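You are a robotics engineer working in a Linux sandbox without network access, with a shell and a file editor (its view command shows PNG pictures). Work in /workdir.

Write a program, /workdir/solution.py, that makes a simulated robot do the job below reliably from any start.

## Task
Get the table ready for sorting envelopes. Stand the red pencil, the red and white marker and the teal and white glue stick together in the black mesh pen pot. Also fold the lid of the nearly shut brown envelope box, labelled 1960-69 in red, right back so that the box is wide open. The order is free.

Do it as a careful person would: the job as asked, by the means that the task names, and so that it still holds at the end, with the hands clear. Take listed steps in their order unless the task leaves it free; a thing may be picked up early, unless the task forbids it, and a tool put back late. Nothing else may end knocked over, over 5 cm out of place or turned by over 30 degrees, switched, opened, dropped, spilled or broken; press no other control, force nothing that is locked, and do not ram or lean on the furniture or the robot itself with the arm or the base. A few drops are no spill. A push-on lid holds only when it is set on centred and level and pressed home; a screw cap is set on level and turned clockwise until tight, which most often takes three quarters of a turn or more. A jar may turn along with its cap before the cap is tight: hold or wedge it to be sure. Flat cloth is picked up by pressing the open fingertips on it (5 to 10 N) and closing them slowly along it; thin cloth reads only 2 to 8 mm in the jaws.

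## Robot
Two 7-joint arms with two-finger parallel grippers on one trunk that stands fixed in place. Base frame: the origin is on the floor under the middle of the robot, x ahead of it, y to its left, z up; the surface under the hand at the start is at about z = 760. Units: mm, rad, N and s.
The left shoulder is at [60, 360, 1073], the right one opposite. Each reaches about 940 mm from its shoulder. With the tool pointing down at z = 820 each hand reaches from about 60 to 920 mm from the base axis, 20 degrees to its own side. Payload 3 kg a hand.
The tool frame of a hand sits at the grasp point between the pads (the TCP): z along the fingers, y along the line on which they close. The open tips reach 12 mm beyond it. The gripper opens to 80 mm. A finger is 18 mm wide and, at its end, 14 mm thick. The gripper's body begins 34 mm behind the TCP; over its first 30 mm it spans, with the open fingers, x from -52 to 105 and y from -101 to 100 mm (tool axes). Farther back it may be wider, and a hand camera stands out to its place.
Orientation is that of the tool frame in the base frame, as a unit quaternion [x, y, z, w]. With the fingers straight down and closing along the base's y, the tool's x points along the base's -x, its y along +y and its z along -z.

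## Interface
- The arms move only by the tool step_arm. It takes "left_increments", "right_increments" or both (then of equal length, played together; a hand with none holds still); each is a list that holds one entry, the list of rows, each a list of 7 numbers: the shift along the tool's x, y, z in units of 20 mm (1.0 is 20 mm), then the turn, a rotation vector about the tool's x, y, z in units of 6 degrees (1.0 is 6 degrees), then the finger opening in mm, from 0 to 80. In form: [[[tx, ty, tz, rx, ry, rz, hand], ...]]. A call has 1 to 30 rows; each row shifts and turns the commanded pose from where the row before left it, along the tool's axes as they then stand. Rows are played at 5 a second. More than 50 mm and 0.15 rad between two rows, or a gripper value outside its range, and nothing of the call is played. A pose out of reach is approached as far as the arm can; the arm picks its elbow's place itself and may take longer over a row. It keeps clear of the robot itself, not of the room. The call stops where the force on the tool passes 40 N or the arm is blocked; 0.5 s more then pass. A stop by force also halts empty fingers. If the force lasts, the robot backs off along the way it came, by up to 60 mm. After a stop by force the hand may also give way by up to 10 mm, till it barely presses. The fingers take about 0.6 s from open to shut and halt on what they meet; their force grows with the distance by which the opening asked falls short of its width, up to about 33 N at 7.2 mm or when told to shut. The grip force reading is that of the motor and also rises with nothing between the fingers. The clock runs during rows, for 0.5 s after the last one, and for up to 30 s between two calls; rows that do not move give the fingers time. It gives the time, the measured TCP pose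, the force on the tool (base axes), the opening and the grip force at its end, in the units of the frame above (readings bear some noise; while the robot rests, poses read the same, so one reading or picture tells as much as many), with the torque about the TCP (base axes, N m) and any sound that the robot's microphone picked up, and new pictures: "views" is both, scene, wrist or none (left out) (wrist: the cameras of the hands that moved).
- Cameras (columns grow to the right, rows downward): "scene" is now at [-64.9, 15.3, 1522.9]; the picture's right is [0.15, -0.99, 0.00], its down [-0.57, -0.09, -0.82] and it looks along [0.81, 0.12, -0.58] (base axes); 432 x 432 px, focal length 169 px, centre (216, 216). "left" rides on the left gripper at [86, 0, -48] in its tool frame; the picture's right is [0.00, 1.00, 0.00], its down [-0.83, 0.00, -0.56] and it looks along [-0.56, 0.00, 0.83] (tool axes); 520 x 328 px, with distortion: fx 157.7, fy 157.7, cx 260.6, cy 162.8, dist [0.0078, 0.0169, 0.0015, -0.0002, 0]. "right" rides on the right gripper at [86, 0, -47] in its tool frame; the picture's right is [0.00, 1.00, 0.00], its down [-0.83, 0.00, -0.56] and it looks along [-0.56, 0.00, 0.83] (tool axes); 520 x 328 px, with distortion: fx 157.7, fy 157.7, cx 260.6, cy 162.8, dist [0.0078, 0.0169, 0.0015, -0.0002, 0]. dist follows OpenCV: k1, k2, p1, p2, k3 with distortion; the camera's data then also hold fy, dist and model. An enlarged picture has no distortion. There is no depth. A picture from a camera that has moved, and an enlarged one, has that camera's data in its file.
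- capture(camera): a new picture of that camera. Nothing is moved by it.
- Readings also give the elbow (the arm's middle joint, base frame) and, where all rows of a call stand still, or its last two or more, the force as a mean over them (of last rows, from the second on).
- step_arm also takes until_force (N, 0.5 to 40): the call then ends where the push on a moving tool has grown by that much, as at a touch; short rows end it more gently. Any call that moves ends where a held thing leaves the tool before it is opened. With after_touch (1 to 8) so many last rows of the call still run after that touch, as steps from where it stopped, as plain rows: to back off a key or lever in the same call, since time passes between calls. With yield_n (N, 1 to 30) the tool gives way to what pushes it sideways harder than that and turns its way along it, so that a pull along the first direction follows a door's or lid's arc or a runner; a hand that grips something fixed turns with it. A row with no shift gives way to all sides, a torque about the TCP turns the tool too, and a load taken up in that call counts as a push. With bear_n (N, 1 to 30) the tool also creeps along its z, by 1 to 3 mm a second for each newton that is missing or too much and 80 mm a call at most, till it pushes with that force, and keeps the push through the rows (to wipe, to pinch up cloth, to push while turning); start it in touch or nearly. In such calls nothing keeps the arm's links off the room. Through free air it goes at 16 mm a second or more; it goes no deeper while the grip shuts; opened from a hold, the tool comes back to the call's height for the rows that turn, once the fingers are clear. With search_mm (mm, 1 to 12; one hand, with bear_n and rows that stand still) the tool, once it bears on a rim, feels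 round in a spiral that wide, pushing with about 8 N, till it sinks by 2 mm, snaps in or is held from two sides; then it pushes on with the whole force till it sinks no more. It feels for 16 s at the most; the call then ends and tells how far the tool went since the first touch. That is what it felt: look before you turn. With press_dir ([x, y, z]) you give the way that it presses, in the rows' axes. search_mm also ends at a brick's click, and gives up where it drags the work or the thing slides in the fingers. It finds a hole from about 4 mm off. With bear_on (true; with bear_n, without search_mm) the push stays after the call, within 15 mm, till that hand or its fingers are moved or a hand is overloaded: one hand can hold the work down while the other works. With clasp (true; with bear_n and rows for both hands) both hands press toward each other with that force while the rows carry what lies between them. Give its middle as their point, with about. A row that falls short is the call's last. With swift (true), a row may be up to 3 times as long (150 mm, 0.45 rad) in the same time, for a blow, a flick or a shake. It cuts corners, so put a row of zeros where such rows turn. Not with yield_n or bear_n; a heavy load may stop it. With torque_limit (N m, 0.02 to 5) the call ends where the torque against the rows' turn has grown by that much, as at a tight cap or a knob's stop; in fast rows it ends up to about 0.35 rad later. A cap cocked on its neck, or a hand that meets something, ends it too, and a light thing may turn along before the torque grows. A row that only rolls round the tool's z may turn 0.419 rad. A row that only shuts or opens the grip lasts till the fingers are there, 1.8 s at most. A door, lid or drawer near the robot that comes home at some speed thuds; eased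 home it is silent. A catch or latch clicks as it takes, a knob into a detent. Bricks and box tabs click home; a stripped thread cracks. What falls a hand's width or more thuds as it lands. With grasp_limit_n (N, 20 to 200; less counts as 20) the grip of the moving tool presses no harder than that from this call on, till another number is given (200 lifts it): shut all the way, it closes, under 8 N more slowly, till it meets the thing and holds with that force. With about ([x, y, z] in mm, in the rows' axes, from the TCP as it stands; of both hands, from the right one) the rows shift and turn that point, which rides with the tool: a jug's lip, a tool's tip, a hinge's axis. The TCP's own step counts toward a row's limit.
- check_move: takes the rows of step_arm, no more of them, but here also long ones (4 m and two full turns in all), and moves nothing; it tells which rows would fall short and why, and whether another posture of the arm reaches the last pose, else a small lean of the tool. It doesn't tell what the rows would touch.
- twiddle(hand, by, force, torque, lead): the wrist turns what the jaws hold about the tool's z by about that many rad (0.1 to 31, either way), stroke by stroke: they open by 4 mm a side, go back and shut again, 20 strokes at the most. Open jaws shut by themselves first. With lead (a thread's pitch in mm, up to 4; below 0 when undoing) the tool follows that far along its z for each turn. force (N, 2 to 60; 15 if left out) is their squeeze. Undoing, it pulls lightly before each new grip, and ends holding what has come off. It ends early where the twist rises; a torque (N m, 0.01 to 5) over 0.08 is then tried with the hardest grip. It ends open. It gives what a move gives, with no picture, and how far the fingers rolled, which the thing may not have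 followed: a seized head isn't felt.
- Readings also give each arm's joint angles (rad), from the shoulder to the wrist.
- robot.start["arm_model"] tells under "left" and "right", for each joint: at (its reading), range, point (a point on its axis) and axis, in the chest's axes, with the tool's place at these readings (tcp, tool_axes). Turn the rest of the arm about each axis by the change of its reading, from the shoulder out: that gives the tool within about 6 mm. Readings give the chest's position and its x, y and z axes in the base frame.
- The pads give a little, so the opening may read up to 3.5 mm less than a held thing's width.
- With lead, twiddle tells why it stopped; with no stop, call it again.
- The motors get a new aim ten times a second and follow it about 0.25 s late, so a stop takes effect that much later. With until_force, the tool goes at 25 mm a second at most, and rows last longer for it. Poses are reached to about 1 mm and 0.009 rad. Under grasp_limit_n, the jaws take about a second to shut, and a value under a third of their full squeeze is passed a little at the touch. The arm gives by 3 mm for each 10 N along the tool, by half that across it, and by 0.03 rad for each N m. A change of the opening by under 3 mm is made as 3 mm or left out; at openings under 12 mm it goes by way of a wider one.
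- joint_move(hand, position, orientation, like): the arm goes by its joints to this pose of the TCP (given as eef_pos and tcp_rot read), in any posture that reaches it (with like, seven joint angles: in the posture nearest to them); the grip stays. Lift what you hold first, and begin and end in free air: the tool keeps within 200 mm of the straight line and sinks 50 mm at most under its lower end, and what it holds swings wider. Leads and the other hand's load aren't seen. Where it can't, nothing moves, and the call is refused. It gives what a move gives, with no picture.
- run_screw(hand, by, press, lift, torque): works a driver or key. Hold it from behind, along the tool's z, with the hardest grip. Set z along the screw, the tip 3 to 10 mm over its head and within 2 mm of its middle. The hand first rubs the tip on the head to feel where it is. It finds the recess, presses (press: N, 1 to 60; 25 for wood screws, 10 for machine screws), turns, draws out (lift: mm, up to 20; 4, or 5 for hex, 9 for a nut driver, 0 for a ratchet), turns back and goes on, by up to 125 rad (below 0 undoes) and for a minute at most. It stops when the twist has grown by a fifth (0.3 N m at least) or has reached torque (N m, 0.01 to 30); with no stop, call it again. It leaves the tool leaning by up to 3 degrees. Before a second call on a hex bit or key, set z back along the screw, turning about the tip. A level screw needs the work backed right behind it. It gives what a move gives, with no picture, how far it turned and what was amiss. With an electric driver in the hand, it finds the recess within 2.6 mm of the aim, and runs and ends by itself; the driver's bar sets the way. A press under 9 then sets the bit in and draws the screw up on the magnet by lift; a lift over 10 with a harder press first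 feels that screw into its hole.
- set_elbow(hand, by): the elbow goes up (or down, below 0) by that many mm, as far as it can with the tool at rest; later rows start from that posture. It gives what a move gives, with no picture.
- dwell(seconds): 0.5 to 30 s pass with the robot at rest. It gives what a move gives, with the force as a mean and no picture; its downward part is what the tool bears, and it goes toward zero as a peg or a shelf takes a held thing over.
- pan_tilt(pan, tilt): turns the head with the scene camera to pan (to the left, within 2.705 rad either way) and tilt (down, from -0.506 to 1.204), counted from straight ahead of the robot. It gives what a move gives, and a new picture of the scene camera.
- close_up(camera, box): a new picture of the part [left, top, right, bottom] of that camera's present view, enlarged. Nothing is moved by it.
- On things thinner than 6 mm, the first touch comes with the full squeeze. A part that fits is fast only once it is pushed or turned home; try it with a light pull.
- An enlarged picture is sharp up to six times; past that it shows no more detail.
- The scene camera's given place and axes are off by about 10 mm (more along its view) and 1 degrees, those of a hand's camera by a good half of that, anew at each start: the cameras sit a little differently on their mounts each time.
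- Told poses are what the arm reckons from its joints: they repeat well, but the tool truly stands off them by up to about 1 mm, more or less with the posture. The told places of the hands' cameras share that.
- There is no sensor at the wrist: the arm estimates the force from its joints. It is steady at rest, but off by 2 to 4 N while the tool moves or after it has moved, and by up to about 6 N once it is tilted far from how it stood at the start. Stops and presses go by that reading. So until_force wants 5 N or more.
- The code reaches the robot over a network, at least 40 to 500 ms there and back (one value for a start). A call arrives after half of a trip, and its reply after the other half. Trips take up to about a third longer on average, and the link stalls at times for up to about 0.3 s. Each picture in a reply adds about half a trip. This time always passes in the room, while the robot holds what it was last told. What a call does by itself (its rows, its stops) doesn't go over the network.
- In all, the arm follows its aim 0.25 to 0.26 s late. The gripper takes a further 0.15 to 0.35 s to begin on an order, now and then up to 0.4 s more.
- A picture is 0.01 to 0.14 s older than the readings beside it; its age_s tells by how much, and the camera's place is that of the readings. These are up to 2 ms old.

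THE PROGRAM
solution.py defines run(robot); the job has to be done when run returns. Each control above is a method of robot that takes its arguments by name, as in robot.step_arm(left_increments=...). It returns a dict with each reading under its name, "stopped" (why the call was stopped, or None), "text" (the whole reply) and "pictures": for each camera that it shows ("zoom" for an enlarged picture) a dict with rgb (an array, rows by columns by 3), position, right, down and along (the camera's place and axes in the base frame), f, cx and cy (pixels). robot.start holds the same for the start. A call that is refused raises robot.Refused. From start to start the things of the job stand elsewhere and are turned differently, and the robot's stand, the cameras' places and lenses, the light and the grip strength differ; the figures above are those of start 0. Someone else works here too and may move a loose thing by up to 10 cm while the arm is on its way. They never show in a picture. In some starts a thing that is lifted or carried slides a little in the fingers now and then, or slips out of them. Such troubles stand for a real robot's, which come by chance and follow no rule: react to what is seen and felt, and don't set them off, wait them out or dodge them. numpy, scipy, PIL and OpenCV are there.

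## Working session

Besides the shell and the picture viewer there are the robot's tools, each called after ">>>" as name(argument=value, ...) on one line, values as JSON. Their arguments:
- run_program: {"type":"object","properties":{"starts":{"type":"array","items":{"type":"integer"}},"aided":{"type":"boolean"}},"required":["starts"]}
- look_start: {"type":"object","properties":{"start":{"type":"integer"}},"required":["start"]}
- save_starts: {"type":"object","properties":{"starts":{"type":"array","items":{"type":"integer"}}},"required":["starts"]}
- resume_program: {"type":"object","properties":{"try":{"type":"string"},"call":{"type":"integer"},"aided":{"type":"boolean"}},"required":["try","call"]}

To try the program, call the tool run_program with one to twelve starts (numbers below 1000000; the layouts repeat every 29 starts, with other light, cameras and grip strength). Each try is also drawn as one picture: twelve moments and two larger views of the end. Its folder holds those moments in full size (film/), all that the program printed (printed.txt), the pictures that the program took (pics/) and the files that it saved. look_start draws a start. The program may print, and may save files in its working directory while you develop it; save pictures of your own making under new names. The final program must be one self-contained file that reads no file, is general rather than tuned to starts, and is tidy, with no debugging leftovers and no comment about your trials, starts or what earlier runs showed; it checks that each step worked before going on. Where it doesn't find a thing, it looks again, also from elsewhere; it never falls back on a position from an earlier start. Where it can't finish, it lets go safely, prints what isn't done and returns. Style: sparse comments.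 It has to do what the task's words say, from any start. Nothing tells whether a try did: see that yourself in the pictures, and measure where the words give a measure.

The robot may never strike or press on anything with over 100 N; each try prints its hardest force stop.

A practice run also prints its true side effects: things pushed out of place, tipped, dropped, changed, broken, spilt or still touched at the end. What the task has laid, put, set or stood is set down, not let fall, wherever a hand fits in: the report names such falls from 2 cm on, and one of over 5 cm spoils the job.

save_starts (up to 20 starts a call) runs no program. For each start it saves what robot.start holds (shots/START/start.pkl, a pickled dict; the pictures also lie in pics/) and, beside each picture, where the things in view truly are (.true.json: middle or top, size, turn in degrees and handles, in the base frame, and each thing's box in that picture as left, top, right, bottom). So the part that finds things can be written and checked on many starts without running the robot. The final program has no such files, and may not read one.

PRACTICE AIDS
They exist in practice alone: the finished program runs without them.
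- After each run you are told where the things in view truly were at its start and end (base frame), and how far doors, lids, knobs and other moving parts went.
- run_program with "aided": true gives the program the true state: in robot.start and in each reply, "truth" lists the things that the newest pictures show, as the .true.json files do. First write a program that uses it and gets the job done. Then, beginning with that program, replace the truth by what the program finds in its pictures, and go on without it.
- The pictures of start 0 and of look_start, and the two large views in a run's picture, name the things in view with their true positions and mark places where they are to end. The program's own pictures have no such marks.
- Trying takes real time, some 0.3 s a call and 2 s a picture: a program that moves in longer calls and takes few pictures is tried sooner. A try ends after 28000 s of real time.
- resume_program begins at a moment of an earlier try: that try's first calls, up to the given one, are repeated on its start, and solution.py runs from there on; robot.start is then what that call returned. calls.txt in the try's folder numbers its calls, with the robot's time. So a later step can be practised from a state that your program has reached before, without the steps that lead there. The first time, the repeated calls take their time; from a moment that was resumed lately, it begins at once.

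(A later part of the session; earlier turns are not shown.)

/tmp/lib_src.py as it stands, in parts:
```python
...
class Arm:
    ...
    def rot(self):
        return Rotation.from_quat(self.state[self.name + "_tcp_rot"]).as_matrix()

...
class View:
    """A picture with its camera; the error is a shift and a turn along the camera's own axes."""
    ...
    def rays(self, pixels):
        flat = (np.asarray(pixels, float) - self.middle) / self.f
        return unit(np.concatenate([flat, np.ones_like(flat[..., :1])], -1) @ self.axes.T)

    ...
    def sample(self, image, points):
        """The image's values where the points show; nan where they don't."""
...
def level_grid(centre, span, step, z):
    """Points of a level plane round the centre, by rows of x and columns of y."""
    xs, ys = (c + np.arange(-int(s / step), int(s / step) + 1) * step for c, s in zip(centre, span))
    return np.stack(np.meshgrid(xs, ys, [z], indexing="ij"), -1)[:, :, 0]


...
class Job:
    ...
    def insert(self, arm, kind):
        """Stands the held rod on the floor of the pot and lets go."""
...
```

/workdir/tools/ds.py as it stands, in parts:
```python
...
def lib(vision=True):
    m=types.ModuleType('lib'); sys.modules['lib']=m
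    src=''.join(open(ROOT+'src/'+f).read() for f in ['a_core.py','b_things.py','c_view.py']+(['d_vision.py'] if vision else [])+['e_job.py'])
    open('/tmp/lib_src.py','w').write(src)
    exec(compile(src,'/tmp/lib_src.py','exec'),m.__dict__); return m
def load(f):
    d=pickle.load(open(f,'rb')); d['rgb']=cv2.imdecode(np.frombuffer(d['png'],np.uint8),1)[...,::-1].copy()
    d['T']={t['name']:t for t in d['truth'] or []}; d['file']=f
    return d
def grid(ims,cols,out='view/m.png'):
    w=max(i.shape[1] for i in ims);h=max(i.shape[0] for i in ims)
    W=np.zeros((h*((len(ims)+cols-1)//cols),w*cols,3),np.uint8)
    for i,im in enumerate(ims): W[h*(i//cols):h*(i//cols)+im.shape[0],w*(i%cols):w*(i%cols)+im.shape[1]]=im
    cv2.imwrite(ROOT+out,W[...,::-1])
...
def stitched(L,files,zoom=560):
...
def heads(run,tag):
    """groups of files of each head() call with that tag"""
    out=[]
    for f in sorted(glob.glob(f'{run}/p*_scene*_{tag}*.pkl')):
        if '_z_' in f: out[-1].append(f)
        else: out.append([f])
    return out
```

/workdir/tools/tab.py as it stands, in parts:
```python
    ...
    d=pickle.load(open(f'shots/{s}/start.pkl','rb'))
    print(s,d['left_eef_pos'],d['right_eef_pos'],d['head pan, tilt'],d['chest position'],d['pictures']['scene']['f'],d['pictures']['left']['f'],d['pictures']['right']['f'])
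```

```bash
cd /workdir && cat tools/ds.py tools/pm.py tools/trk.py tools/slips.py tools/tpot.py tools/trod.py; cat src/d_truth.py; python tools/tab.py 2>/dev/null | head -60; nproc; free -g
```

```text
# dataset helpers
import sys,glob,pickle,cv2,numpy as np,os,types
ROOT='/workdir/'
def lib(vision=True):
    m=types.ModuleType('lib'); sys.modules['lib']=m
    src=''.join(open(ROOT+'src/'+f).read() for f in ['a_core.py','b_things.py','c_view.py']+(['d_vision.py'] if vision else [])+['e_job.py'])
    open('/tmp/lib_src.py','w').write(src)
    exec(compile(src,'/tmp/lib_src.py','exec'),m.__dict__); return m
def load(f):
    d=pickle.load(open(f,'rb')); d['rgb']=cv2.imdecode(np.frombuffer(d['png'],np.uint8),1)[...,::-1].copy()
    d['T']={t['name']:t for t in d['truth'] or []}; d['file']=f
    return d
def grid(ims,cols,out='view/m.png'):
    w=max(i.shape[1] for i in ims);h=max(i.shape[0] for i in ims)
    W=np.zeros((h*((len(ims)+cols-1)//cols),w*cols,3),np.uint8)
    for i,im in enumerate(ims): W[h*(i//cols):h*(i//cols)+im.shape[0],w*(i%cols):w*(i%cols)+im.shape[1]]=im
    cv2.imwrite(ROOT+out,W[...,::-1])
def label(im,s,y=12): cv2.putText(im,s,(3,y),0,0.42,(255,255,0),1,cv2.LINE_AA); return im
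class Replay:
    """plays back a head() call from saved files"""
    def __init__(s,files): s.files=list(files); s.start=None
    def _n(s,k): d=load(s.files.pop(0)); s.last=d; s.T={**getattr(s,'T',{}),**d['T']}; return {'pictures':{k:d}}
    def pan_tilt(s,**k): return s._n('scene')
    def close_up(s,**k): return s._n('zoom')
def stitched(L,files,zoom=560):
    ds=[load(f) for f in files]; view=L.View(ds[0]); parts=ds[1:]
    b=np.array([d['box'] for d in parts]); low=b[:,:2].min(0); span=b[:,2:].max(0)-low
    scale=zoom/view.f; whole=np.zeros((*np.round(span*scale).astype(int)[::-1],3),np.uint8); middle=(view.middle-low)*scale
    for d in parts:
        part=L.View(d); k=zoom/part.f
        warp=np.column_stack([k*np.eye(2),middle-0.5-k*(part.middle-0.5)])
        cv2.warpAffine(part.rgb,warp,whole.shape[1::-1],whole,borderMode=cv2.BORDER_TRANSPARENT)
    view.rgb,view.f,view.middle,view.size=whole,zoom,middle,np.array(whole.shape[1::-1])
    T={}
    for d in ds: T.update(d['T'])
    return view,T
def heads(run,tag):
    """groups of files of each head() call with that tag"""
    out=[]
    for f in sorted(glob.glob(f'{run}/p*_scene*_{tag}*.pkl')):
        if '_z_' in f: out[-1].append(f)
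        else: out.append([f])
    return out
# montage of pickled pictures: pm.py cols scale files...
import sys,pickle,cv2,numpy as np
cols,sc=int(sys.argv[1]),float(sys.argv[2])
ims=[]
for f in sys.argv[3:]:
    if f.endswith('.pkl'):
        d=pickle.load(open(f,'rb')); im=cv2.imdecode(np.frombuffer(d['png'],np.uint8),1)
    else: im=cv2.imread(f)
    im=cv2.resize(im,None,fx=sc,fy=sc,interpolation=cv2.INTER_CUBIC if sc>1 else cv2.INTER_AREA)
    p=f.split('/')
    cv2.putText(im,(p[1][4:] if len(p)>2 else '')+' '+p[-1][:-4],(3,12),0,0.42,(0,255,255),1,cv2.LINE_AA); ims.append(im)
w=max(i.shape[1] for i in ims);h=max(i.shape[0] for i in ims)
W=np.zeros((h*((len(ims)+cols-1)//cols),w*cols,3),np.uint8)
for i,im in enumerate(ims): W[h*(i//cols):h*(i//cols)+im.shape[0],w*(i%cols):w*(i%cols)+im.shape[1]]=im
cv2.imwrite('view/m.png',W)
# track of true places through a run: trk.py rundir [names]
import sys,glob,pickle,numpy as np
last={}
names=sys.argv[2:] or ['glue stick','marker pen','pencil','pen pot','sixties envelope box lid']
for f in sorted(glob.glob(sys.argv[1]+'/p*.pkl')):
    d=pickle.load(open(f,'rb')); out=[]
    for t in d['truth'] or []:
        if t['name'] in names:
            c=np.array(t['centre'])
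            if t['name'] not in last or np.linalg.norm(c-last[t['name']])>2.5: out.append(f"{t['name'].split()[0] if 'pot' not in t['name'] else 'pot'} {c.astype(int).tolist()} y{t.get('yaw')} t{t.get('tilt')} {t.get('now','')}"); last[t['name']]=c
    if out: print(f.split('/')[-1][:-4],d['state']['time_s'],'; '.join(out))
import sys,glob,pickle,numpy as np
from scipy.spatial.transform import Rotation as R
N=['glue stick','marker pen','pencil']
for r in sys.argv[1:]:
    try: log=pickle.load(open(r+'/log.pk','rb'))
    except Exception: continue
    for i,(n,name,kw,s,tr,stop,tag) in enumerate(log):
        if stop and 'left the tool' in stop:
            arm='left' if 'left hand' in stop else 'right'
            j=i-1
            while j>0 and log[j][3][arm+'_gripper_force']>15: j-=1
            g=log[j+1][3]; p=log[i-1][3]
            print(r[5:],n,tag,arm,'row',stop.split()[3],'t since grip %.1f'%(s['time_s']-g['time_s']),'grip at',np.round(g[arm+'_eef_pos']),'call from',np.round(p[arm+'_eef_pos']),'stop at',np.round(s[arm+'_eef_pos']),'gap',g[arm+'_finger_gap'],p[arm+'_finger_gap'],s[arm+'_finger_gap'],'F',p[arm+'_gripper_force'])
import sys,time,re; sys.path.insert(0,'tools')
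from ds import *
np.set_printoptions(precision=2,suppress=True,linewidth=200)
L=lib(); L.DEBUG=True; E=pickle.load(open('view/errs.pk','rb'))
for tag,span in (('z_inspectpot',45),('z_followpot',25)):
  res=[]
  for r in sys.argv[1:]:
    seen=set()
    for f in sorted(glob.glob(f'{r}/p*{tag}.pkl'))[:6]:
        d=load(f)
        if 'pen pot' not in d['T']: continue
        v=L.View(d,E[r,d['cam']]); c=np.array(d['T']['pen pot']['centre']); t0=time.time()
        p=L.find_pot(v,c+[5,-3,0],(span,span)); e=(p-c)[:2] if p is not None else np.array([99,99.])
        res.append([*e,*L.INFO,time.time()-t0])
        if np.linalg.norm(e)>3 and (tag[2]=='i' or p is not None): print(f,np.array(res[-1]))
  a=np.array(res); ok=a[:,0]<99; print(tag,len(a),ok.sum(),'mean',a[ok].mean(0),'\n std',a[ok].std(0),'\n min',a[ok].min(0),'\n max',a[ok].max(0))
for r in sys.argv[1:]:
  hs=heads(r,'survey')
  for fs in hs[:1]+hs[1:][-1:]:
    v,T=stitched(L,fs); t0=time.time(); p=L.find_pot(v,np.array([470,-20,760.]),(290,630))
    print(fs[0][5:24],(p-T['pen pot']['centre'])[:2] if p is not None else None,np.array(L.INFO),'%.1f'%(time.time()-t0))
import sys,time,re; sys.path.insert(0,'tools')
from ds import *
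np.set_printoptions(precision=2,suppress=True,linewidth=200)
L=lib(); E=pickle.load(open('view/errs.pk','rb'))
K={'glue':(L.GLUE,'glue stick'),'marker':(L.MARKER,'marker pen'),'pencil':(L.PENCIL,'pencil')}
def near(c,span): return lambda p,m: (np.abs(p-c)[:,:2]<span+m).all(1)
res={k:[] for k in K}; bad=[]; ts=[]
for r in sys.argv[1:]:
  for k,(kind,name) in K.items():
    last=None;cnt=0
    for f in sorted(glob.glob(f'{r}/p*lookagain-{k}.pkl')):
        d=load(f)
        if name not in d['T']: continue
        cnt+=1
        if cnt>9: break
        t=d['T'][name]; c=np.array(t['centre']); v=L.View(d,E[r,d['cam']]); t0=time.time()
        rod=L.find_rod(v,kind,near(c+[10,-8,0],45)); ts.append(time.time()-t0)
        if rod is None: print(f,'NONE',c,v.sees(c)); bad.append(f); continue
        e=rod.middle-c; dy=0
        if kind is not L.GLUE: dy=(np.degrees(np.arctan2(-rod.axis[1],-rod.axis[0]))-t['yaw']+180)%360-180
        a=rod.axis if not rod.standing else L.X
        sc=L.rod_scores(v,kind,rod.head[None],rod.axis[None])[0]
        res[k].append([e@a,e@np.cross(L.Z,a),e[2],dy,sc])
        if np.linalg.norm(e)>3.5 or abs(dy)>2.5: print(f,np.array(res[k][-1])); bad.append(f)
for k in K: a=np.array(res[k]); print(k,len(a),'median',np.median(a,0),'rms',a.std(0),'min score',a[:,4].min())
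print('time',np.mean(ts),np.max(ts)); open('view/bad.txt','w').write(' '.join(bad))

NAMES={GLUE:'glue stick',MARKER:'marker pen',PENCIL:'pencil'}
def true_rod(kind,hint=None):
    t=DEV.truth.get(NAMES[kind])
    if t is None: return None
    c=np.array(t['centre']); h=t['foot_top_z'][1]-t['foot_top_z'][0]
    if kind is GLUE:
        if t['tilt']<3: u=Z
        elif hint is not None: u=hint
        else: u=heading(np.radians(t['yaw']))
    else:
        if h<2*kind.radius+13: u=heading(np.radians(t['yaw']))
        else:
            el=np.arcsin(min(1,(h-kind.radius)/kind.length))
            opts=[a*heading(np.radians(t['yaw']))*np.cos(e)+b*Z*np.sin(e) for a in(1,-1) for b in (1,-1) for e in (el,)]
            u=max(opts,key=lambda o:o@hint) if hint is not None else opts[0]
    return Rod(c+u*kind.length/2,c-u*kind.length/2)
def camera_error(views): return np.zeros(6)
def find_box(view,near):
    t=DEV.truth['sixties envelope box lid']; return Box(t['pivot'][0]-196,t['pivot'][1],0.,t['now'])
fit_box=find_box
def find_pot(view,centre,span):
    if 'pen pot' not in DEV.truth: return None
    p=at_height(DEV.truth['pen pot']['centre'],TABLE)
    return p if (np.abs(p-centre)[:2]<span).all() else None
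def find_rod(view,kind,centre,span):
    r=true_rod(kind)
    return r if r and (np.abs(r.middle-centre)[:2]<span).all() else None
def find_held(view,kind,held,pos,rot):
    t=DEV.truth[NAMES[kind]]
    c=rot.T@(np.array(t['centre'])-pos)
    if norm(c-held.middle)>2.5: print('   held',DEV.n,kind.name,'centre in tool',c.round(1),'was',held.middle.round(1),'tilt',t['tilt'],'gap',DEV.state['left_finger_gap'],DEV.state['right_finger_gap'])
    c[1]=0
    if norm(c-held.middle)<2.5: return held
    foot,top=sorted((held.head,held.tail),key=norm,reverse=True)
    u=unit(foot-top); piv=top-(top@u)*u
    u2=unit(c-piv); s=np.sign(u@held.axis)
    return Rod(c-s*u2*kind.length/2,c+s*u2*kind.length/2)
def pot_contents(view,pot):
    return {k for k in KINDS if NAMES[k] in DEV.truth and norm(np.array(DEV.truth[NAMES[k]]['centre'])[:2]-pot[:2])<45 and DEV.truth[NAMES[k]]['centre'][2]>795}
def room_in_pot(view,pot,spots):
    d=[np.full(len(spots),50.)]
    for k in pot_contents(view,pot):
        d.append(norm((pot+spots-DEV.truth[NAMES[k]]['centre'])[:,:2])-k.radius)
    return np.min(d,0)
 0 glue [501, 443, 808] -95 t0 | pen  [446, -254, 809] -67 t0 | mark [446, -26, 769] 79 t0 | penc [419, 183, 764] 53 t0 | lid piv[849, 194, 883] h[848, 1, 895] ax[-1.0, 0.0, 0.0] 18.2
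 1 glue [475, 67, 808] -133 t0 | pen  [383, -217, 809] 98 t0 | mark [433, -65, 769] -97 t0 | penc [584, 64, 764] -56 t0 | lid piv[849, 143, 883] h[848, -49, 895] ax[-1.0, 0.0, 0.0] 18.2
 2 glue [544, 91, 808] -1 t0 | pen  [425, -132, 809] -92 t0 | mark [347, 4, 769] 53 t0 | penc [582, -168, 764] -77 t0 | lid piv[849, 143, 883] h[848, -49, 895] ax[-1.0, 0.0, 0.0] 18.2
 3 glue [524, -20, 808] -86 t0 | pen  [306, -219, 809] -149 t0 | mark [381, -50, 769] -81 t0 | penc [385, 119, 764] 71 t0 | lid piv[799, 143, 883] h[798, -49, 895] ax[-1.0, 0.0, 0.0] 18.2
 4 glue [385, 439, 808] -38 t0 | pen  [379, -338, 809] -20 t0 | mark [452, 32, 769] 109 t0 | penc [469, 245, 764] 12 t0 | lid piv[899, 194, 883] h[898, 1, 895] ax[-1.0, 0.0, 0.0] 18.2
 5 glue [306, 228, 808] -54 t0 | pen  [379, -289, 809] -110 t0 | mark [579, -132, 769] 48 t0 | penc [512, 34, 764] -77 t0 | lid piv[849, 43, 883] h[848, -149, 895] ax[-1.0, 0.0, 0.0] 18.2
 6 glue [554, 262, 808] -106 t0 | pen  [480, -180, 809] 110 t0 | mark [376, -60, 769] 90 t0 | penc [494, -47, 764] -41 t0 | lid piv[849, 143, 883] h[848, -49, 895] ax[-1.0, 0.0, 0.0] 18.2
 7 glue [412, 250, 808] -100 t0 | pen  [329, -203, 809] -136 t0 | mark [394, 3, 769] 96 t0 | penc [323, 154, 764] 77 t0 | lid piv[799, 144, 883] h[798, -49, 895] ax[-1.0, 0.0, 0.0] 18.2
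 8 glue [406, 148, 808] 130 t0 | pen  [331, -189, 809] -1 t0 | mark [317, -47, 769] 162 t0 | penc [527, -171, 764] -137 t0 | lid piv[799, 143, 883] h[798, -49, 895] ax[-1.0, 0.0, 0.0] 18.2
 9 glue [523, 163, 808] 106 t0 | pen  [558, -220, 809] 104 t0 | mark [590, -19, 769] -43 t0 | penc [571, 214, 764] 89 t0 | lid piv[899, 193, 883] h[898, 1, 895] ax[-1.0, 0.0, 0.0] 18.2
10 glue [514, 233, 808] -68 t0 | pen  [553, -245, 809] -136 t0 | mark [346, -19, 769] 140 t0 | penc [569, 49, 764] 49 t0 | lid piv[849, 143, 883] h[848, -49, 895] ax[-1.0, 0.0, 0.0] 18.2
11 glue [372, 192, 808] -170 t0 | pen  [527, -438, 809] 85 t0 | mark [387, -86, 769] 102 t0 | penc [419, 171, 764] 83 t0 | lid piv[899, 143, 883] h[898, -49, 895] ax[-1.0, 0.0, 0.0] 18.2
12 glue [375, 351, 808] 149 t0 | pen  [296, 6, 809] -145 t0 | mark [507, -19, 769] -75 t0 | penc [474, 185, 764] 51 t0 | lid piv[799, 193, 883] h[798, 1, 895] ax[-1.0, 0.0, 0.0] 18.2
13 glue [442, 298, 808] 160 t0 | pen  [527, -59, 809] 175 t0 | mark [440, -50, 769] -90 t0 | penc [383, 35, 764] -86 t0 | lid piv[899, 143, 883] h[898, -49, 895] ax[-1.0, 0.0, 0.0] 18.2
14 glue [551, 115, 808] 102 t0 | pen  [348, -92, 809] -178 t0 | mark [529, -43, 769] -90 t0 | penc [358, 180, 764] -39 t0 | lid piv[849, 143, 883] h[848, -49, 895] ax[-1.0, 0.0, 0.0] 18.2
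15 glue [395, 358, 808] 3 t0 | pen  [576, -11, 809] -89 t0 | mark [341, -74, 769] 19 t0 | penc [388, 159, 764] -85 t0 | lid piv[849, 144, 883] h[848, -49, 895] ax[-1.0, 0.0, 0.0] 18.2
16 glue [584, 248, 808] 117 t0 | pen  [349, -34, 809] 100 t0 | mark [455, -7, 769] 97 t0 | penc [466, 162, 764] -35 t0 | lid piv[849, 143, 883] h[848, -49, 895] ax[-1.0, 0.0, 0.0] 18.2
17 glue [493, 81, 808] 51 t0 | pen  [493, -237, 809] -83 t0 | mark [430, -28, 769] 128 t0 | penc [574, -56, 764] 127 t0 | lid piv[899, 144, 883] h[898, -49, 895] ax[-1.0, 0.0, 0.0] 18.2
18 glue [355, 257, 808] 166 t0 | pen  [518, -436, 809] -162 t0 | mark [472, -154, 769] 13 t0 | penc [557, 111, 764] -46 t0 | lid piv[899, 93, 883] h[898, -99, 895] ax[-1.0, 0.0, 0.0] 18.2
19 glue [255, -35, 808] 177 t0 | pen  [358, -325, 809] -73 t0 | mark [535, -135, 769] -178 t0 | penc [490, 5, 764] -19 t0 | lid piv[799, 94, 883] h[798, -99, 895] ax[-1.0, 0.0, 0.0] 18.2
20 glue [344, 311, 808] -84 t0 | pen  [476, -301, 809] 78 t0 | mark [394, 18, 769] 72 t0 | penc [572, -168, 764] 14 t0 | lid piv[849, 143, 883] h[848, -49, 895] ax[-1.0, 0.0, 0.0] 18.2
21 glue [462, 209, 808] -90 t0 | pen  [391, -230, 809] -5 t0 | mark [361, -30, 769] 98 t0 | penc [532, 52, 764] 46 t0 | lid piv[849, 194, 883] h[848, 1, 895] ax[-1.0, 0.0, 0.0] 18.2
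22 glue [330, 142, 808] -175 t0 | pen  [402, -462, 809] -84 t0 | mark [392, -43, 769] -154 t0 | penc [570, -185, 764] 22 t0 | lid piv[849, 94, 883] h[848, -99, 895] ax[-1.0, 0.0, 0.0] 18.2
23 glue [393, 71, 808] -129 t0 | pen  [434, -189, 809] 0 t0 | mark [527, 26, 769] -6 t0 | penc [531, 160, 764] -176 t0 | lid piv[849, 193, 883] h[848, 1, 895] ax[-1.0, 0.0, 0.0] 18.2
24 glue [320, 131, 808] -82 t0 | pen  [486, -209, 809] -92 t0 | mark [321, -53, 769] 100 t0 | penc [442, 241, 764] 171 t0 | lid piv[849, 194, 883] h[848, 1, 895] ax[-1.0, 0.0, 0.0] 18.2
25 glue [579, 298, 808] -178 t0 | pen  [477, -84, 809] -138 t0 | mark [617, -65, 769] -94 t0 | penc [594, 33, 764] 6 t0 | lid piv[899, 144, 883] h[898, -49, 895] ax[-1.0, 0.0, 0.0] 18.2
26 glue [507, 100, 808] 9 t0 | pen  [402, -514, 809] -33 t0 | mark [356, -151, 769] -110 t0 | penc [483, -174, 764] 118 t0 | lid piv[799, 93, 883] h[798, -99, 895] ax[-1.0, 0.0, 0.0] 18.2
      ['crumpled paper ball']
27 glue [393, -8, 808] -129 t0 | pen  [383, -407, 809] 22 t0 | mark [442, -69, 769] 82 t0 | penc [573, -18, 764] -174 t0 | lid piv[899, 143, 883] h[898, -49, 895] ax[-1.0, 0.0, 0.0] 18.2
28 glue [433, 94, 808] 154 t0 | pen  [494, -225, 809] 94 t0 | mark [428, -58, 769] 74 t0 | penc [339, -54, 764] 64 t0 | lid piv[849, 94, 883] h[848, -99, 895] ax[-1.0, 0.0, 0.0] 18.2
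29 glue [501, 443, 808] -95 t0 | pen  [446, -254, 809] -67 t0 | mark [446, -26, 769] 79 t0 | penc [419, 183, 764] 53 t0 | lid piv[849, 194, 883] h[848, 1, 895] ax[-1.0, 0.0, 0.0] 18.2
30 glue [475, 67, 808] -133 t0 | pen  [383, -217, 809] 98 t0 | mark [433, -65, 769] -97 t0 | penc [584, 64, 764] -56 t0 | lid piv[849, 143, 883] h[848, -49, 895] ax[-1.0, 0.0, 0.0] 18.2
31 glue [544, 91, 808] -1 t0 | pen  [425, -132, 809] -92 t0 | mark [347, 4, 769] 53 t0 | penc [582, -168, 764] -77 t0 | lid piv[849, 143, 883] h[848, -49, 895] ax[-1.0, 0.0, 0.0] 18.2
32 glue [524, -20, 808] -86 t0 | pen  [306, -219, 809] -149 t0 | mark [381, -50, 769] -81 t0 | penc [385, 119, 764] 71 t0 | lid piv[799, 143, 883] h[798, -49, 895] ax[-1.0, 0.0, 0.0] 18.2
33 glue [385, 439, 808] -38 t0 | pen  [379, -338, 809] -20 t0 | mark [452, 32, 769] 109 t0 | penc [469, 245, 764] 12 t0 | lid piv[899, 194, 883] h[898, 1, 895] ax[-1.0, 0.0, 0.0] 18.2
34 glue [306, 228, 808] -54 t0 | pen  [379, -289, 809] -110 t0 | mark [579, -132, 769] 48 t0 | penc [512, 34, 764] -77 t0 | lid piv[849, 44, 883] h[848, -149, 895] ax[-1.0, 0.0, 0.0] 18.2
35 glue [554, 262, 808] -106 t0 | pen  [480, -180, 809] 110 t0 | mark [376, -60, 769] 90 t0 | penc [494, -47, 764] -41 t0 | lid piv[849, 143, 883] h[848, -49, 895] ax[-1.0, 0.0, 0.0] 18.2
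36 glue [412, 250, 808] -100 t0 | pen  [329, -203, 809] -136 t0 | mark [394, 3, 769] 96 t0 | penc [323, 154, 764] 77 t0 | lid piv[799, 143, 883] h[798, -49, 895] ax[-1.0, 0.0, 0.0] 18.2
37 glue [406, 148, 808] 130 t0 | pen  [331, -189, 809] -1 t0 | mark [317, -47, 769] 162 t0 | penc [527, -171, 764] -137 t0 | lid piv[799, 143, 883] h[798, -49, 895] ax[-1.0, 0.0, 0.0] 18.2
38 glue [523, 163, 808] 106 t0 | pen  [558, -220, 809] 104 t0 | mark [590, -19, 769] -43 t0 | penc [571, 214, 764] 89 t0 | lid piv[899, 193, 883] h[898, 1, 895] ax[-1.0, 0.0, 0.0] 18.2
39 glue [514, 233, 808] -68 t0 | pen  [553, -245, 809] -136 t0 | mark [346, -19, 769] 140 t0 | penc [569, 49, 764] 49 t0 | lid piv[849, 143, 883] h[848, -49, 895] ax[-1.0, 0.0, 0.0] 18.2
0 [508.9, 374.0, 1287.3] [606.4, -144.4, 1217.1] [0.154, 0.614] [-0.1, -0.0, 1073.0] 168.9 157.7 157.7
1 [558.0, 191.3, 1199.4] [492.2, -153.6, 1235.8] [-0.124, 0.874] [0.1, 0.2, 1073.3] 181.1 157.7 157.7
2 [590.9, 288.0, 1288.8] [510.0, -182.8, 1299.8] [-0.038, 0.784] [0.1, -0.1, 1073.0] 217.8 157.7 157.7
3 [611.2, 263.9, 1242.9] [540.1, -171.1, 1198.4] [-0.178, 0.841] [-0.0, -0.1, 1073.0] 192.0 157.7 157.7
4 [590.0, 362.4, 1275.8] [469.8, -121.0, 1275.6] [0.096, 0.658] [-0.0, -0.2, 1073.0] 163.2 157.7 157.7
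5 [560.3, 252.9, 1263.5] [555.5, -253.1, 1230.8] [-0.049, 0.754] [-0.2, -0.1, 1073.0] 214.7 157.7 157.7
6 [604.3, 352.7, 1256.8] [481.6, -188.8, 1244.6] [-0.038, 0.665] [0.0, -0.2, 1073.0] 189.1 157.7 157.7
7 [513.7, 280.7, 1277.5] [537.9, -98.4, 1284.3] [0.026, 0.794] [0.0, -0.1, 1073.0] 215.3 157.7 157.7
8 [613.2, 314.5, 1278.9] [487.5, -199.1, 1300.7] [0.014, 0.864] [0.2, -0.0, 1073.1] 212.3 157.7 157.7
9 [519.0, 241.7, 1278.9] [578.9, -233.8, 1236.8] [0.04, 0.588] [0.1, -0.1, 1072.9] 188.3 157.7 157.7
10 [547.0, 351.2, 1206.3] [509.7, -183.6, 1209.1] [0.131, 0.677] [-0.1, -0.0, 1073.1] 161.7 157.7 157.7
11 [590.1, 249.3, 1299.4] [551.1, -194.8, 1246.0] [-0.255, 0.698] [0.3, 0.1, 1073.1] 182.2 157.7 157.7
12 [524.9, 420.6, 1230.9] [476.2, -93.2, 1258.3] [0.232, 0.78] [-0.0, 0.0, 1073.0] 219.7 157.7 157.7
13 [552.9, 264.4, 1236.1] [550.1, -144.1, 1304.6] [0.374, 0.771] [-0.0, -0.0, 1072.8] 182.6 157.7 157.7
14 [603.7, 294.0, 1268.9] [627.3, -227.6, 1254.2] [0.04, 0.733] [0.0, 0.0, 1072.9] 184.7 157.7 157.7
15 [469.6, 302.3, 1200.0] [469.8, -121.3, 1296.9] [0.016, 0.784] [-0.0, -0.0, 1072.9] 169.2 157.7 157.7
16 [507.9, 297.6, 1277.8] [568.7, -135.1, 1274.4] [-0.052, 0.77] [-0.0, 0.1, 1073.1] 198.6 157.7 157.7
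17 [566.2, 243.7, 1270.3] [451.9, -177.0, 1299.9] [0.059, 0.663] [-0.2, -0.0, 1072.8] 208.0 157.7 157.7
18 [448.8, 184.2, 1276.7] [635.7, -288.4, 1202.3] [-0.152, 0.744] [-0.2, -0.2, 1073.0] 221.1 157.7 157.7
2
               total        used        free      shared  buff/cache   available
Mem:               3           0           3           0           0           3
Swap:              0           0           0
```

View /workdir/start0/pics/000_scene.png

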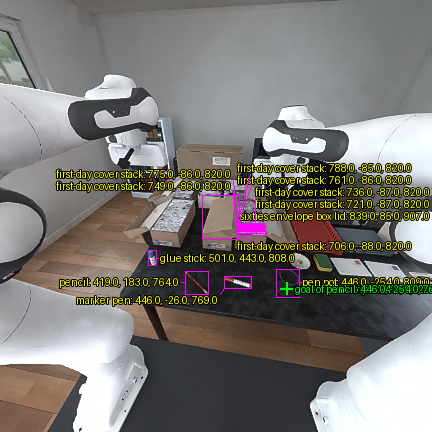

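```bash
cd /workdir && ls runs/013_start6 | head -120 | tr '\n' ' '; python tools/pm.py 3 1 $(ls runs/013_start{6,7,10,11}/p*z_inspectpot.pkl | awk 'NR%4!=1' | head -12)
```

```text
calls.txt film film.png log.pk p000_left_.pkl p000_right_.pkl p000_scene_.pkl p005_left_calibrate.pkl p007_left_calibrate.pkl p009_left_calibrate.pkl p011_left_calibrate.pkl p013_left_calibrate.pkl p015_left_calibrate.pkl p020_right_calibrate.pkl p022_right_calibrate.pkl p024_right_calibrate.pkl p026_right_calibrate.pkl p028_right_calibrate.pkl p030_right_calibrate.pkl p033_scene_survey.pkl p034_scene_z_survey.pkl p035_scene_z_survey.pkl p036_scene_z_survey.pkl p039_right_z_inspectpot.pkl p045_left_z_lookagain-glue.pkl p047_left_z_lookagain-glue.pkl p049_left_z_lookagain-glue.pkl p052_left_z_checkhold.pkl p056_left_z_followpot.pkl p057_left_z_checkhold.pkl p059_left_z_checkhold.pkl p067_left_z_inspectpot.pkl p072_right_z_measurebox.pkl p094_scene_checklid.pkl p095_scene_z_checklid.pkl p099_left_z_lookagain-marker.pkl p101_left_z_lookagain-marker.pkl p103_left_z_lookagain-marker.pkl p107_left_z_checkhold.pkl p112_left_z_followpot.pkl p113_left_z_checkhold.pkl p115_left_z_checkhold.pkl p126_right_z_inspectpot.pkl p130_right_z_lookagain-pencil.pkl p132_right_z_lookagain-pencil.pkl p134_right_z_lookagain-pencil.pkl p138_right_z_checkhold.pkl p142_right_z_followpot.pkl p143_right_z_checkhold.pkl p145_right_z_checkhold.pkl p155_right_z_inspectpot.pkl pics printed.txt solution.py 
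```

View /workdir/view/m.png

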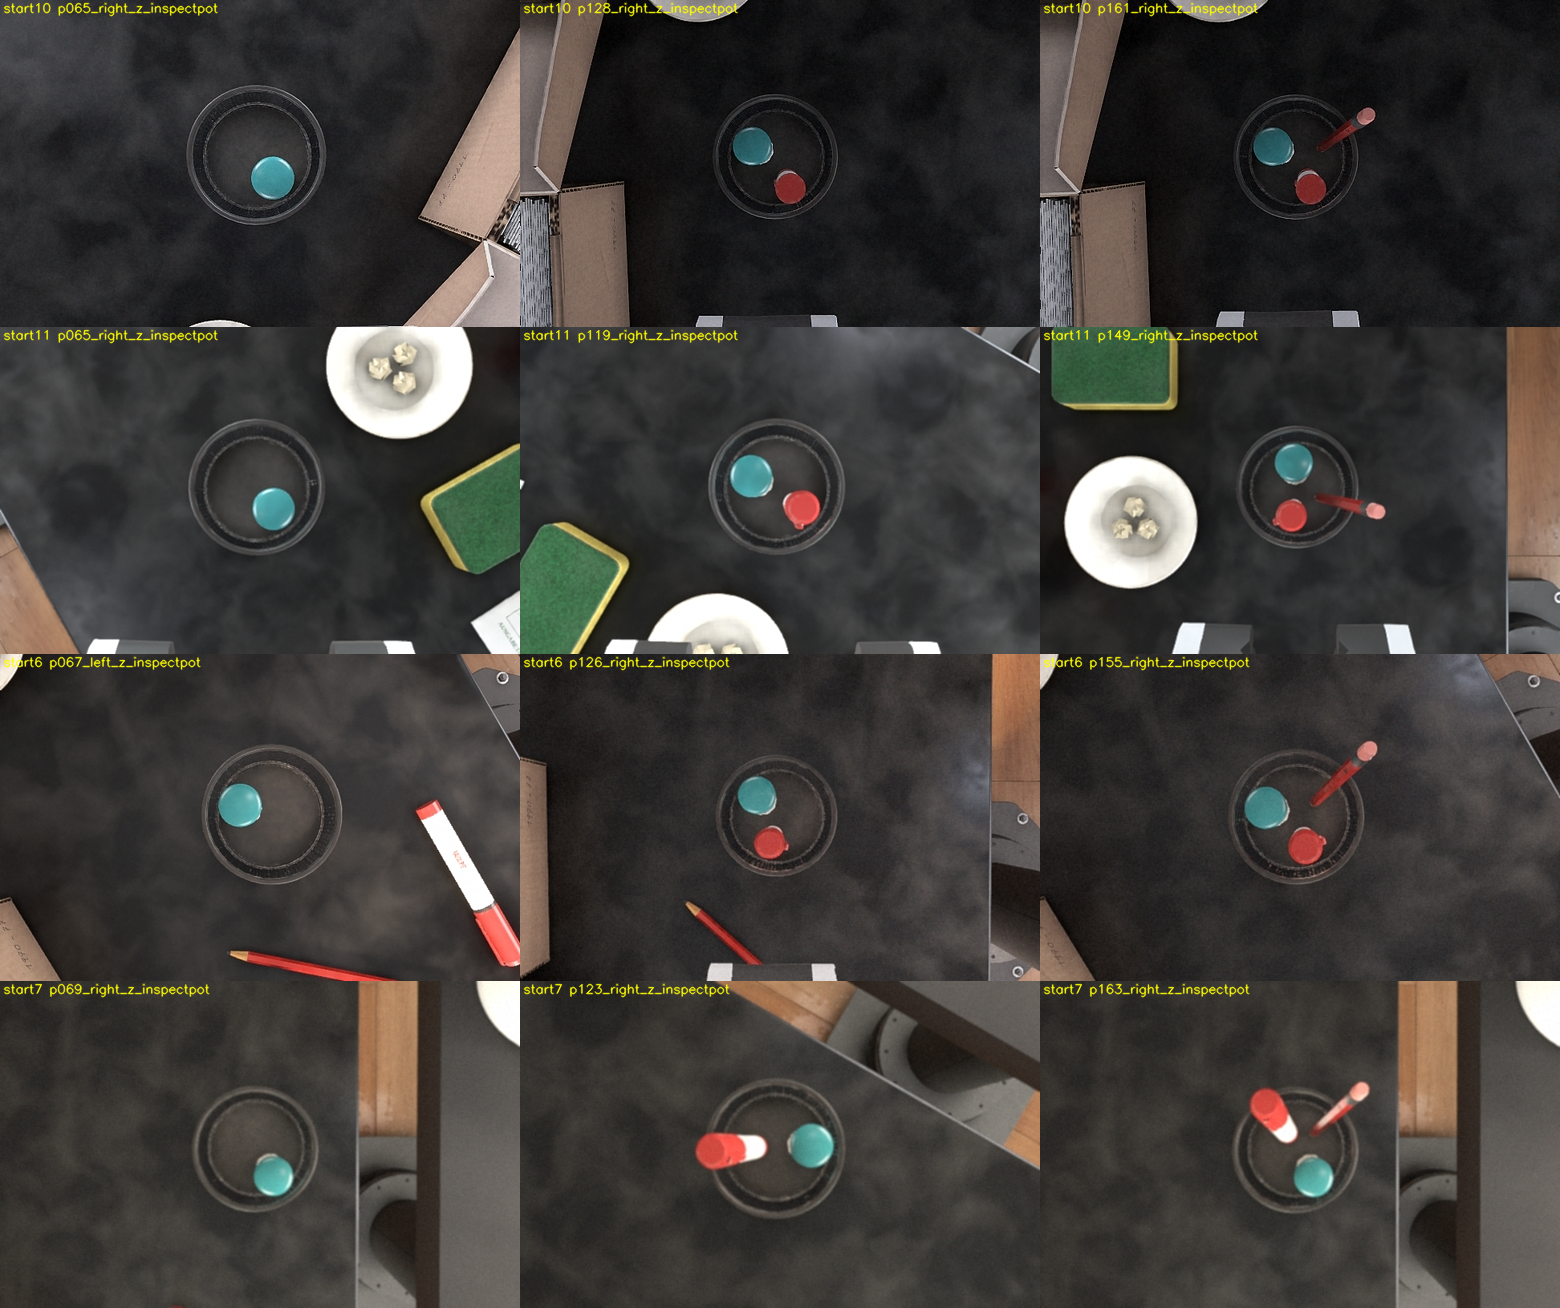

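```bash
cd /workdir && python tools/pm.py 3 1 $(ls runs/013_start6/p*checkhold.pkl) $(ls runs/013_start6/p*followpot.pkl); cp view/m.png view/m1.png; python tools/pm.py 4 0.8 runs/013_start{3,12}/p03[4-6]_scene_z_survey.pkl runs/013_start3/p033*
```

```text
(no output)
```

View /workdir/view/m1.png

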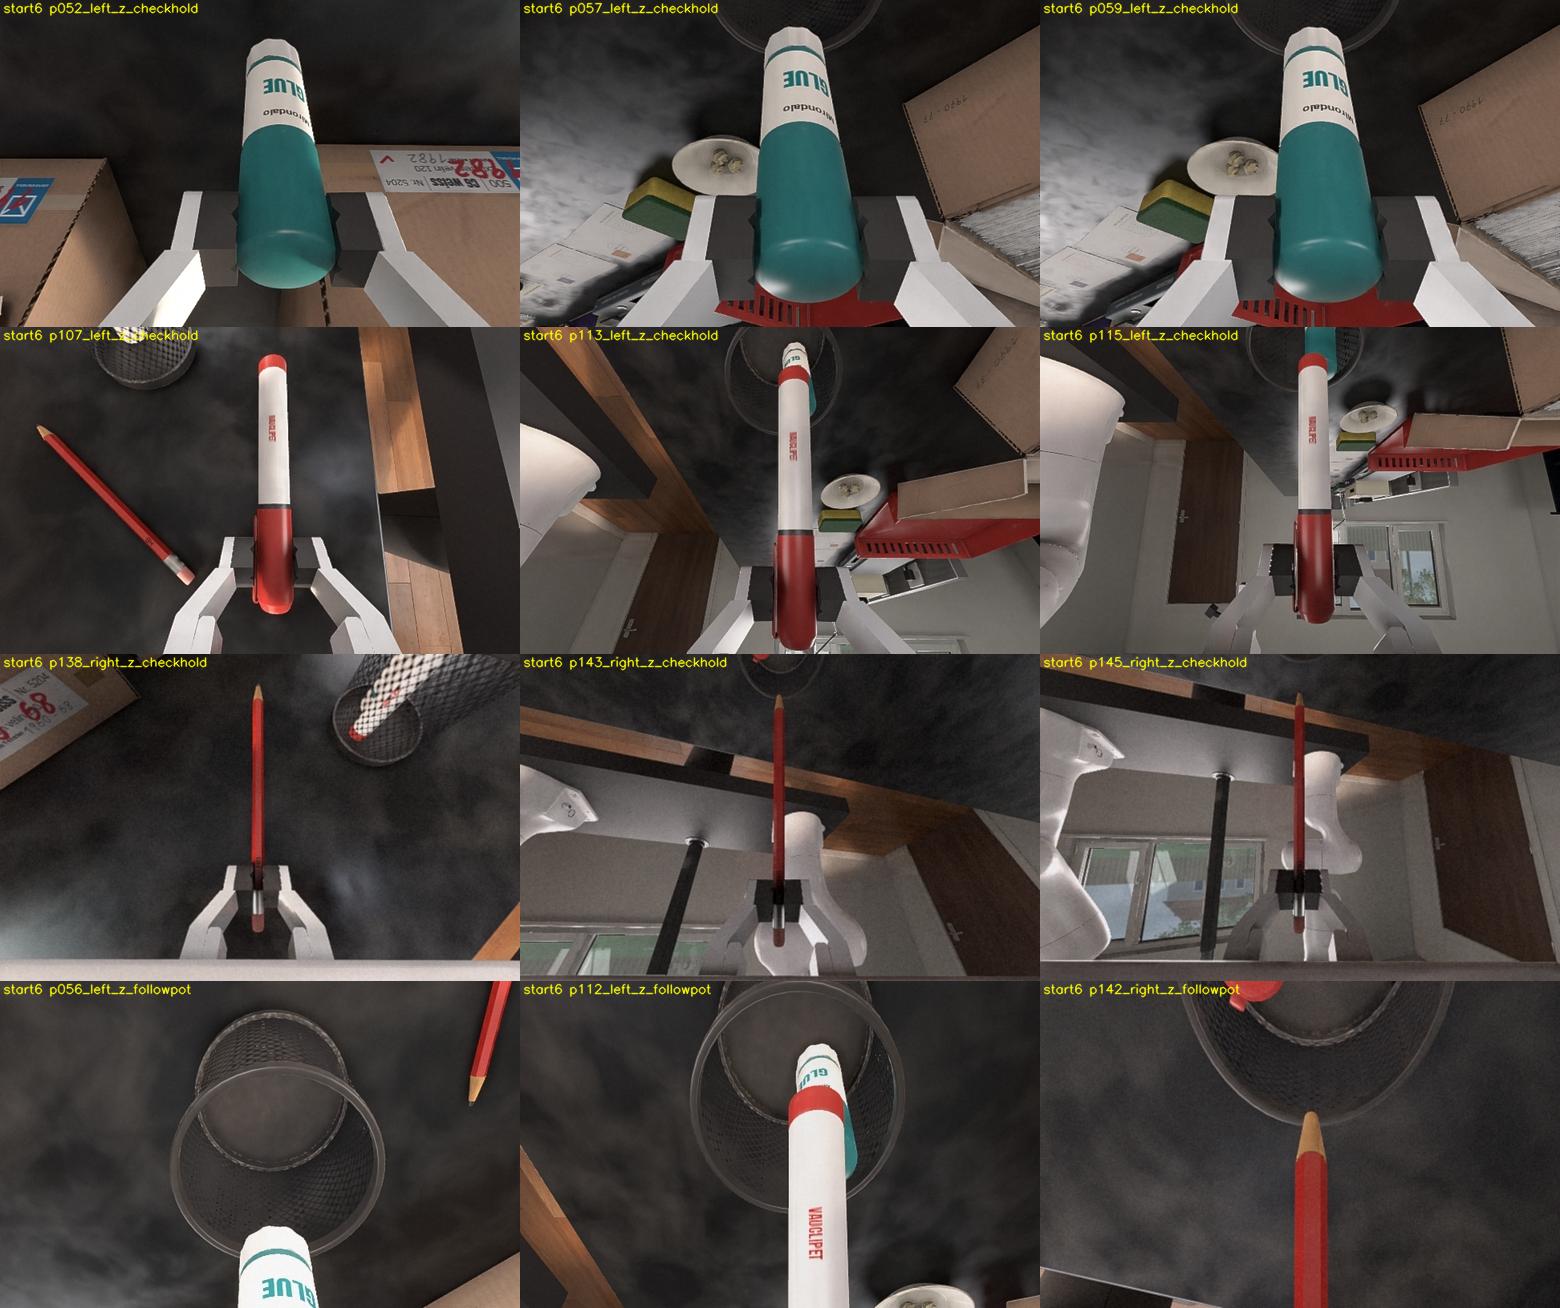

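View /workdir/view/m.png

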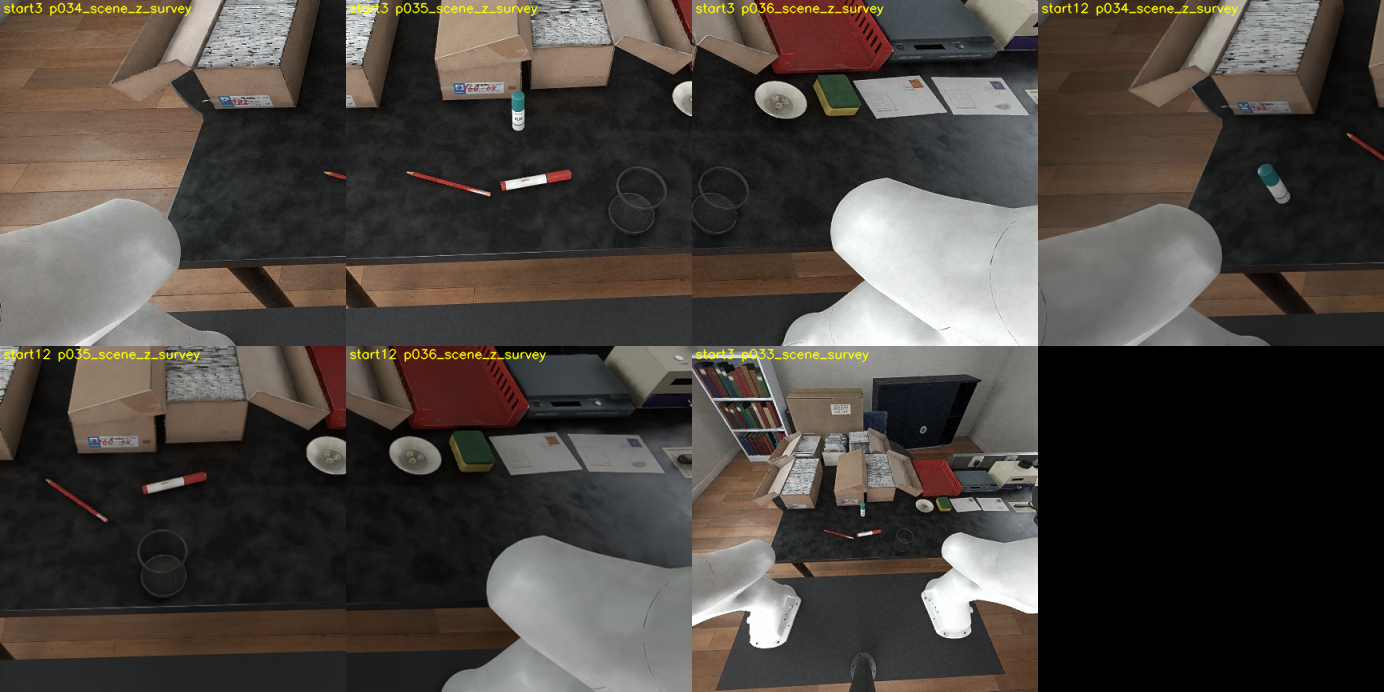

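```bash
cd /workdir && cat > /tmp/g.py <<'E'
import sys; sys.path.insert(0,'tools')
from ds import *
np.set_printoptions(precision=1,suppress=True,linewidth=200)
L=lib(); E=pickle.load(open('view/errs.pk','rb'))
r='runs/013_start6'
v,T=stitched(L,heads(r,'survey')[0])
piv=np.array(T['sixties envelope box lid']['pivot'])-[196,0,0]
for n,t in T.items():
    if 'stack' in n: continue
    print(n,(np.array(t['centre'])-[piv[0],piv[1],760]),t.get('size'),t.get('foot_top_z'))
# finger profile
d=load(r+'/p052_left_z_checkhold.pkl'); v=L.View(d,E[r,'left'])
pos=np.array(d['state']['left_eef_pos']); rot=L.Rotation.from_quat(d['state']['left_tcp_rot']).as_matrix()
print('gap',d['state']['left_finger_gap'])
for px in [(184,192),(385,194),(171,251),(407,254),(150,262),(425,268),(104,326),(480,326),(237,192),(327,194)]:
    ray=rot.T@v.rays(np.array(px,float)); c=rot.T@(v.centre-pos); print(px,c+ray*(9-c[0])/ray[0])
# top-down mosaics
ims=[]
for f in [r+'/p005_left_calibrate.pkl',r+'/p020_right_calibrate.pkl',r+'/p022_right_calibrate.pkl']:
    d=load(f); v=L.View(d,E[r,d['cam']])
    g=L.level_grid(piv+[-80,-200,0],(340,720),1.0,760.)
    im=np.nan_to_num(v.sample(v.rgb.astype(np.float32),g)).astype(np.uint8)[::-1,::-1].copy()
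    for x in range(-400,201,100): cv2.line(im,(0,260-x),(1440,260-x),(0,255,0),1); cv2.putText(im,str(x),(2,258-x),0,0.4,(255,255,0))
    for y in range(-900,501,100): cv2.line(im,(520-y,0),(520-y,680),(0,255,0),1); cv2.putText(im,str(y),(522-y,12),0,0.4,(255,255,0))
    ims.append(im)
grid([ims[0],ims[2]],1)
E
python /tmp/g.py
```

```text
glue stick [-99. 119.  48.] [25.0, 24.0, 97.0] [760.0, 857.0]
pen pot [-173. -323.   49.] [80.0, 80.0, 98.0] [760.0, 858.0]
marker pen [-277. -203.    9.] [135.0, 20.0, 18.0] [760.0, 778.0]
pencil [-159. -190.    4.] [172.0, 8.0, 8.0] [760.0, 768.0]
sixties envelope box lid [ 186. -108.  147.] None None
gap 23.8
(184, 192) [  9.  -27.5  10.2]
(385, 194) [ 9.  24.5  9.9]
(171, 251) [  9.  -27.5  -5.3]
(407, 254) [ 9.  24.4 -5.6]
(150, 262) [  9.  -31.4  -7.7]
(425, 268) [ 9.  27.1 -8.5]
(104, 326) [  9.  -36.8 -19.3]
(480, 326) [  9.   32.9 -18.8]
(237, 192) [  9.  -13.7  10.3]
(327, 194) [9.  9.5 9.8]
```

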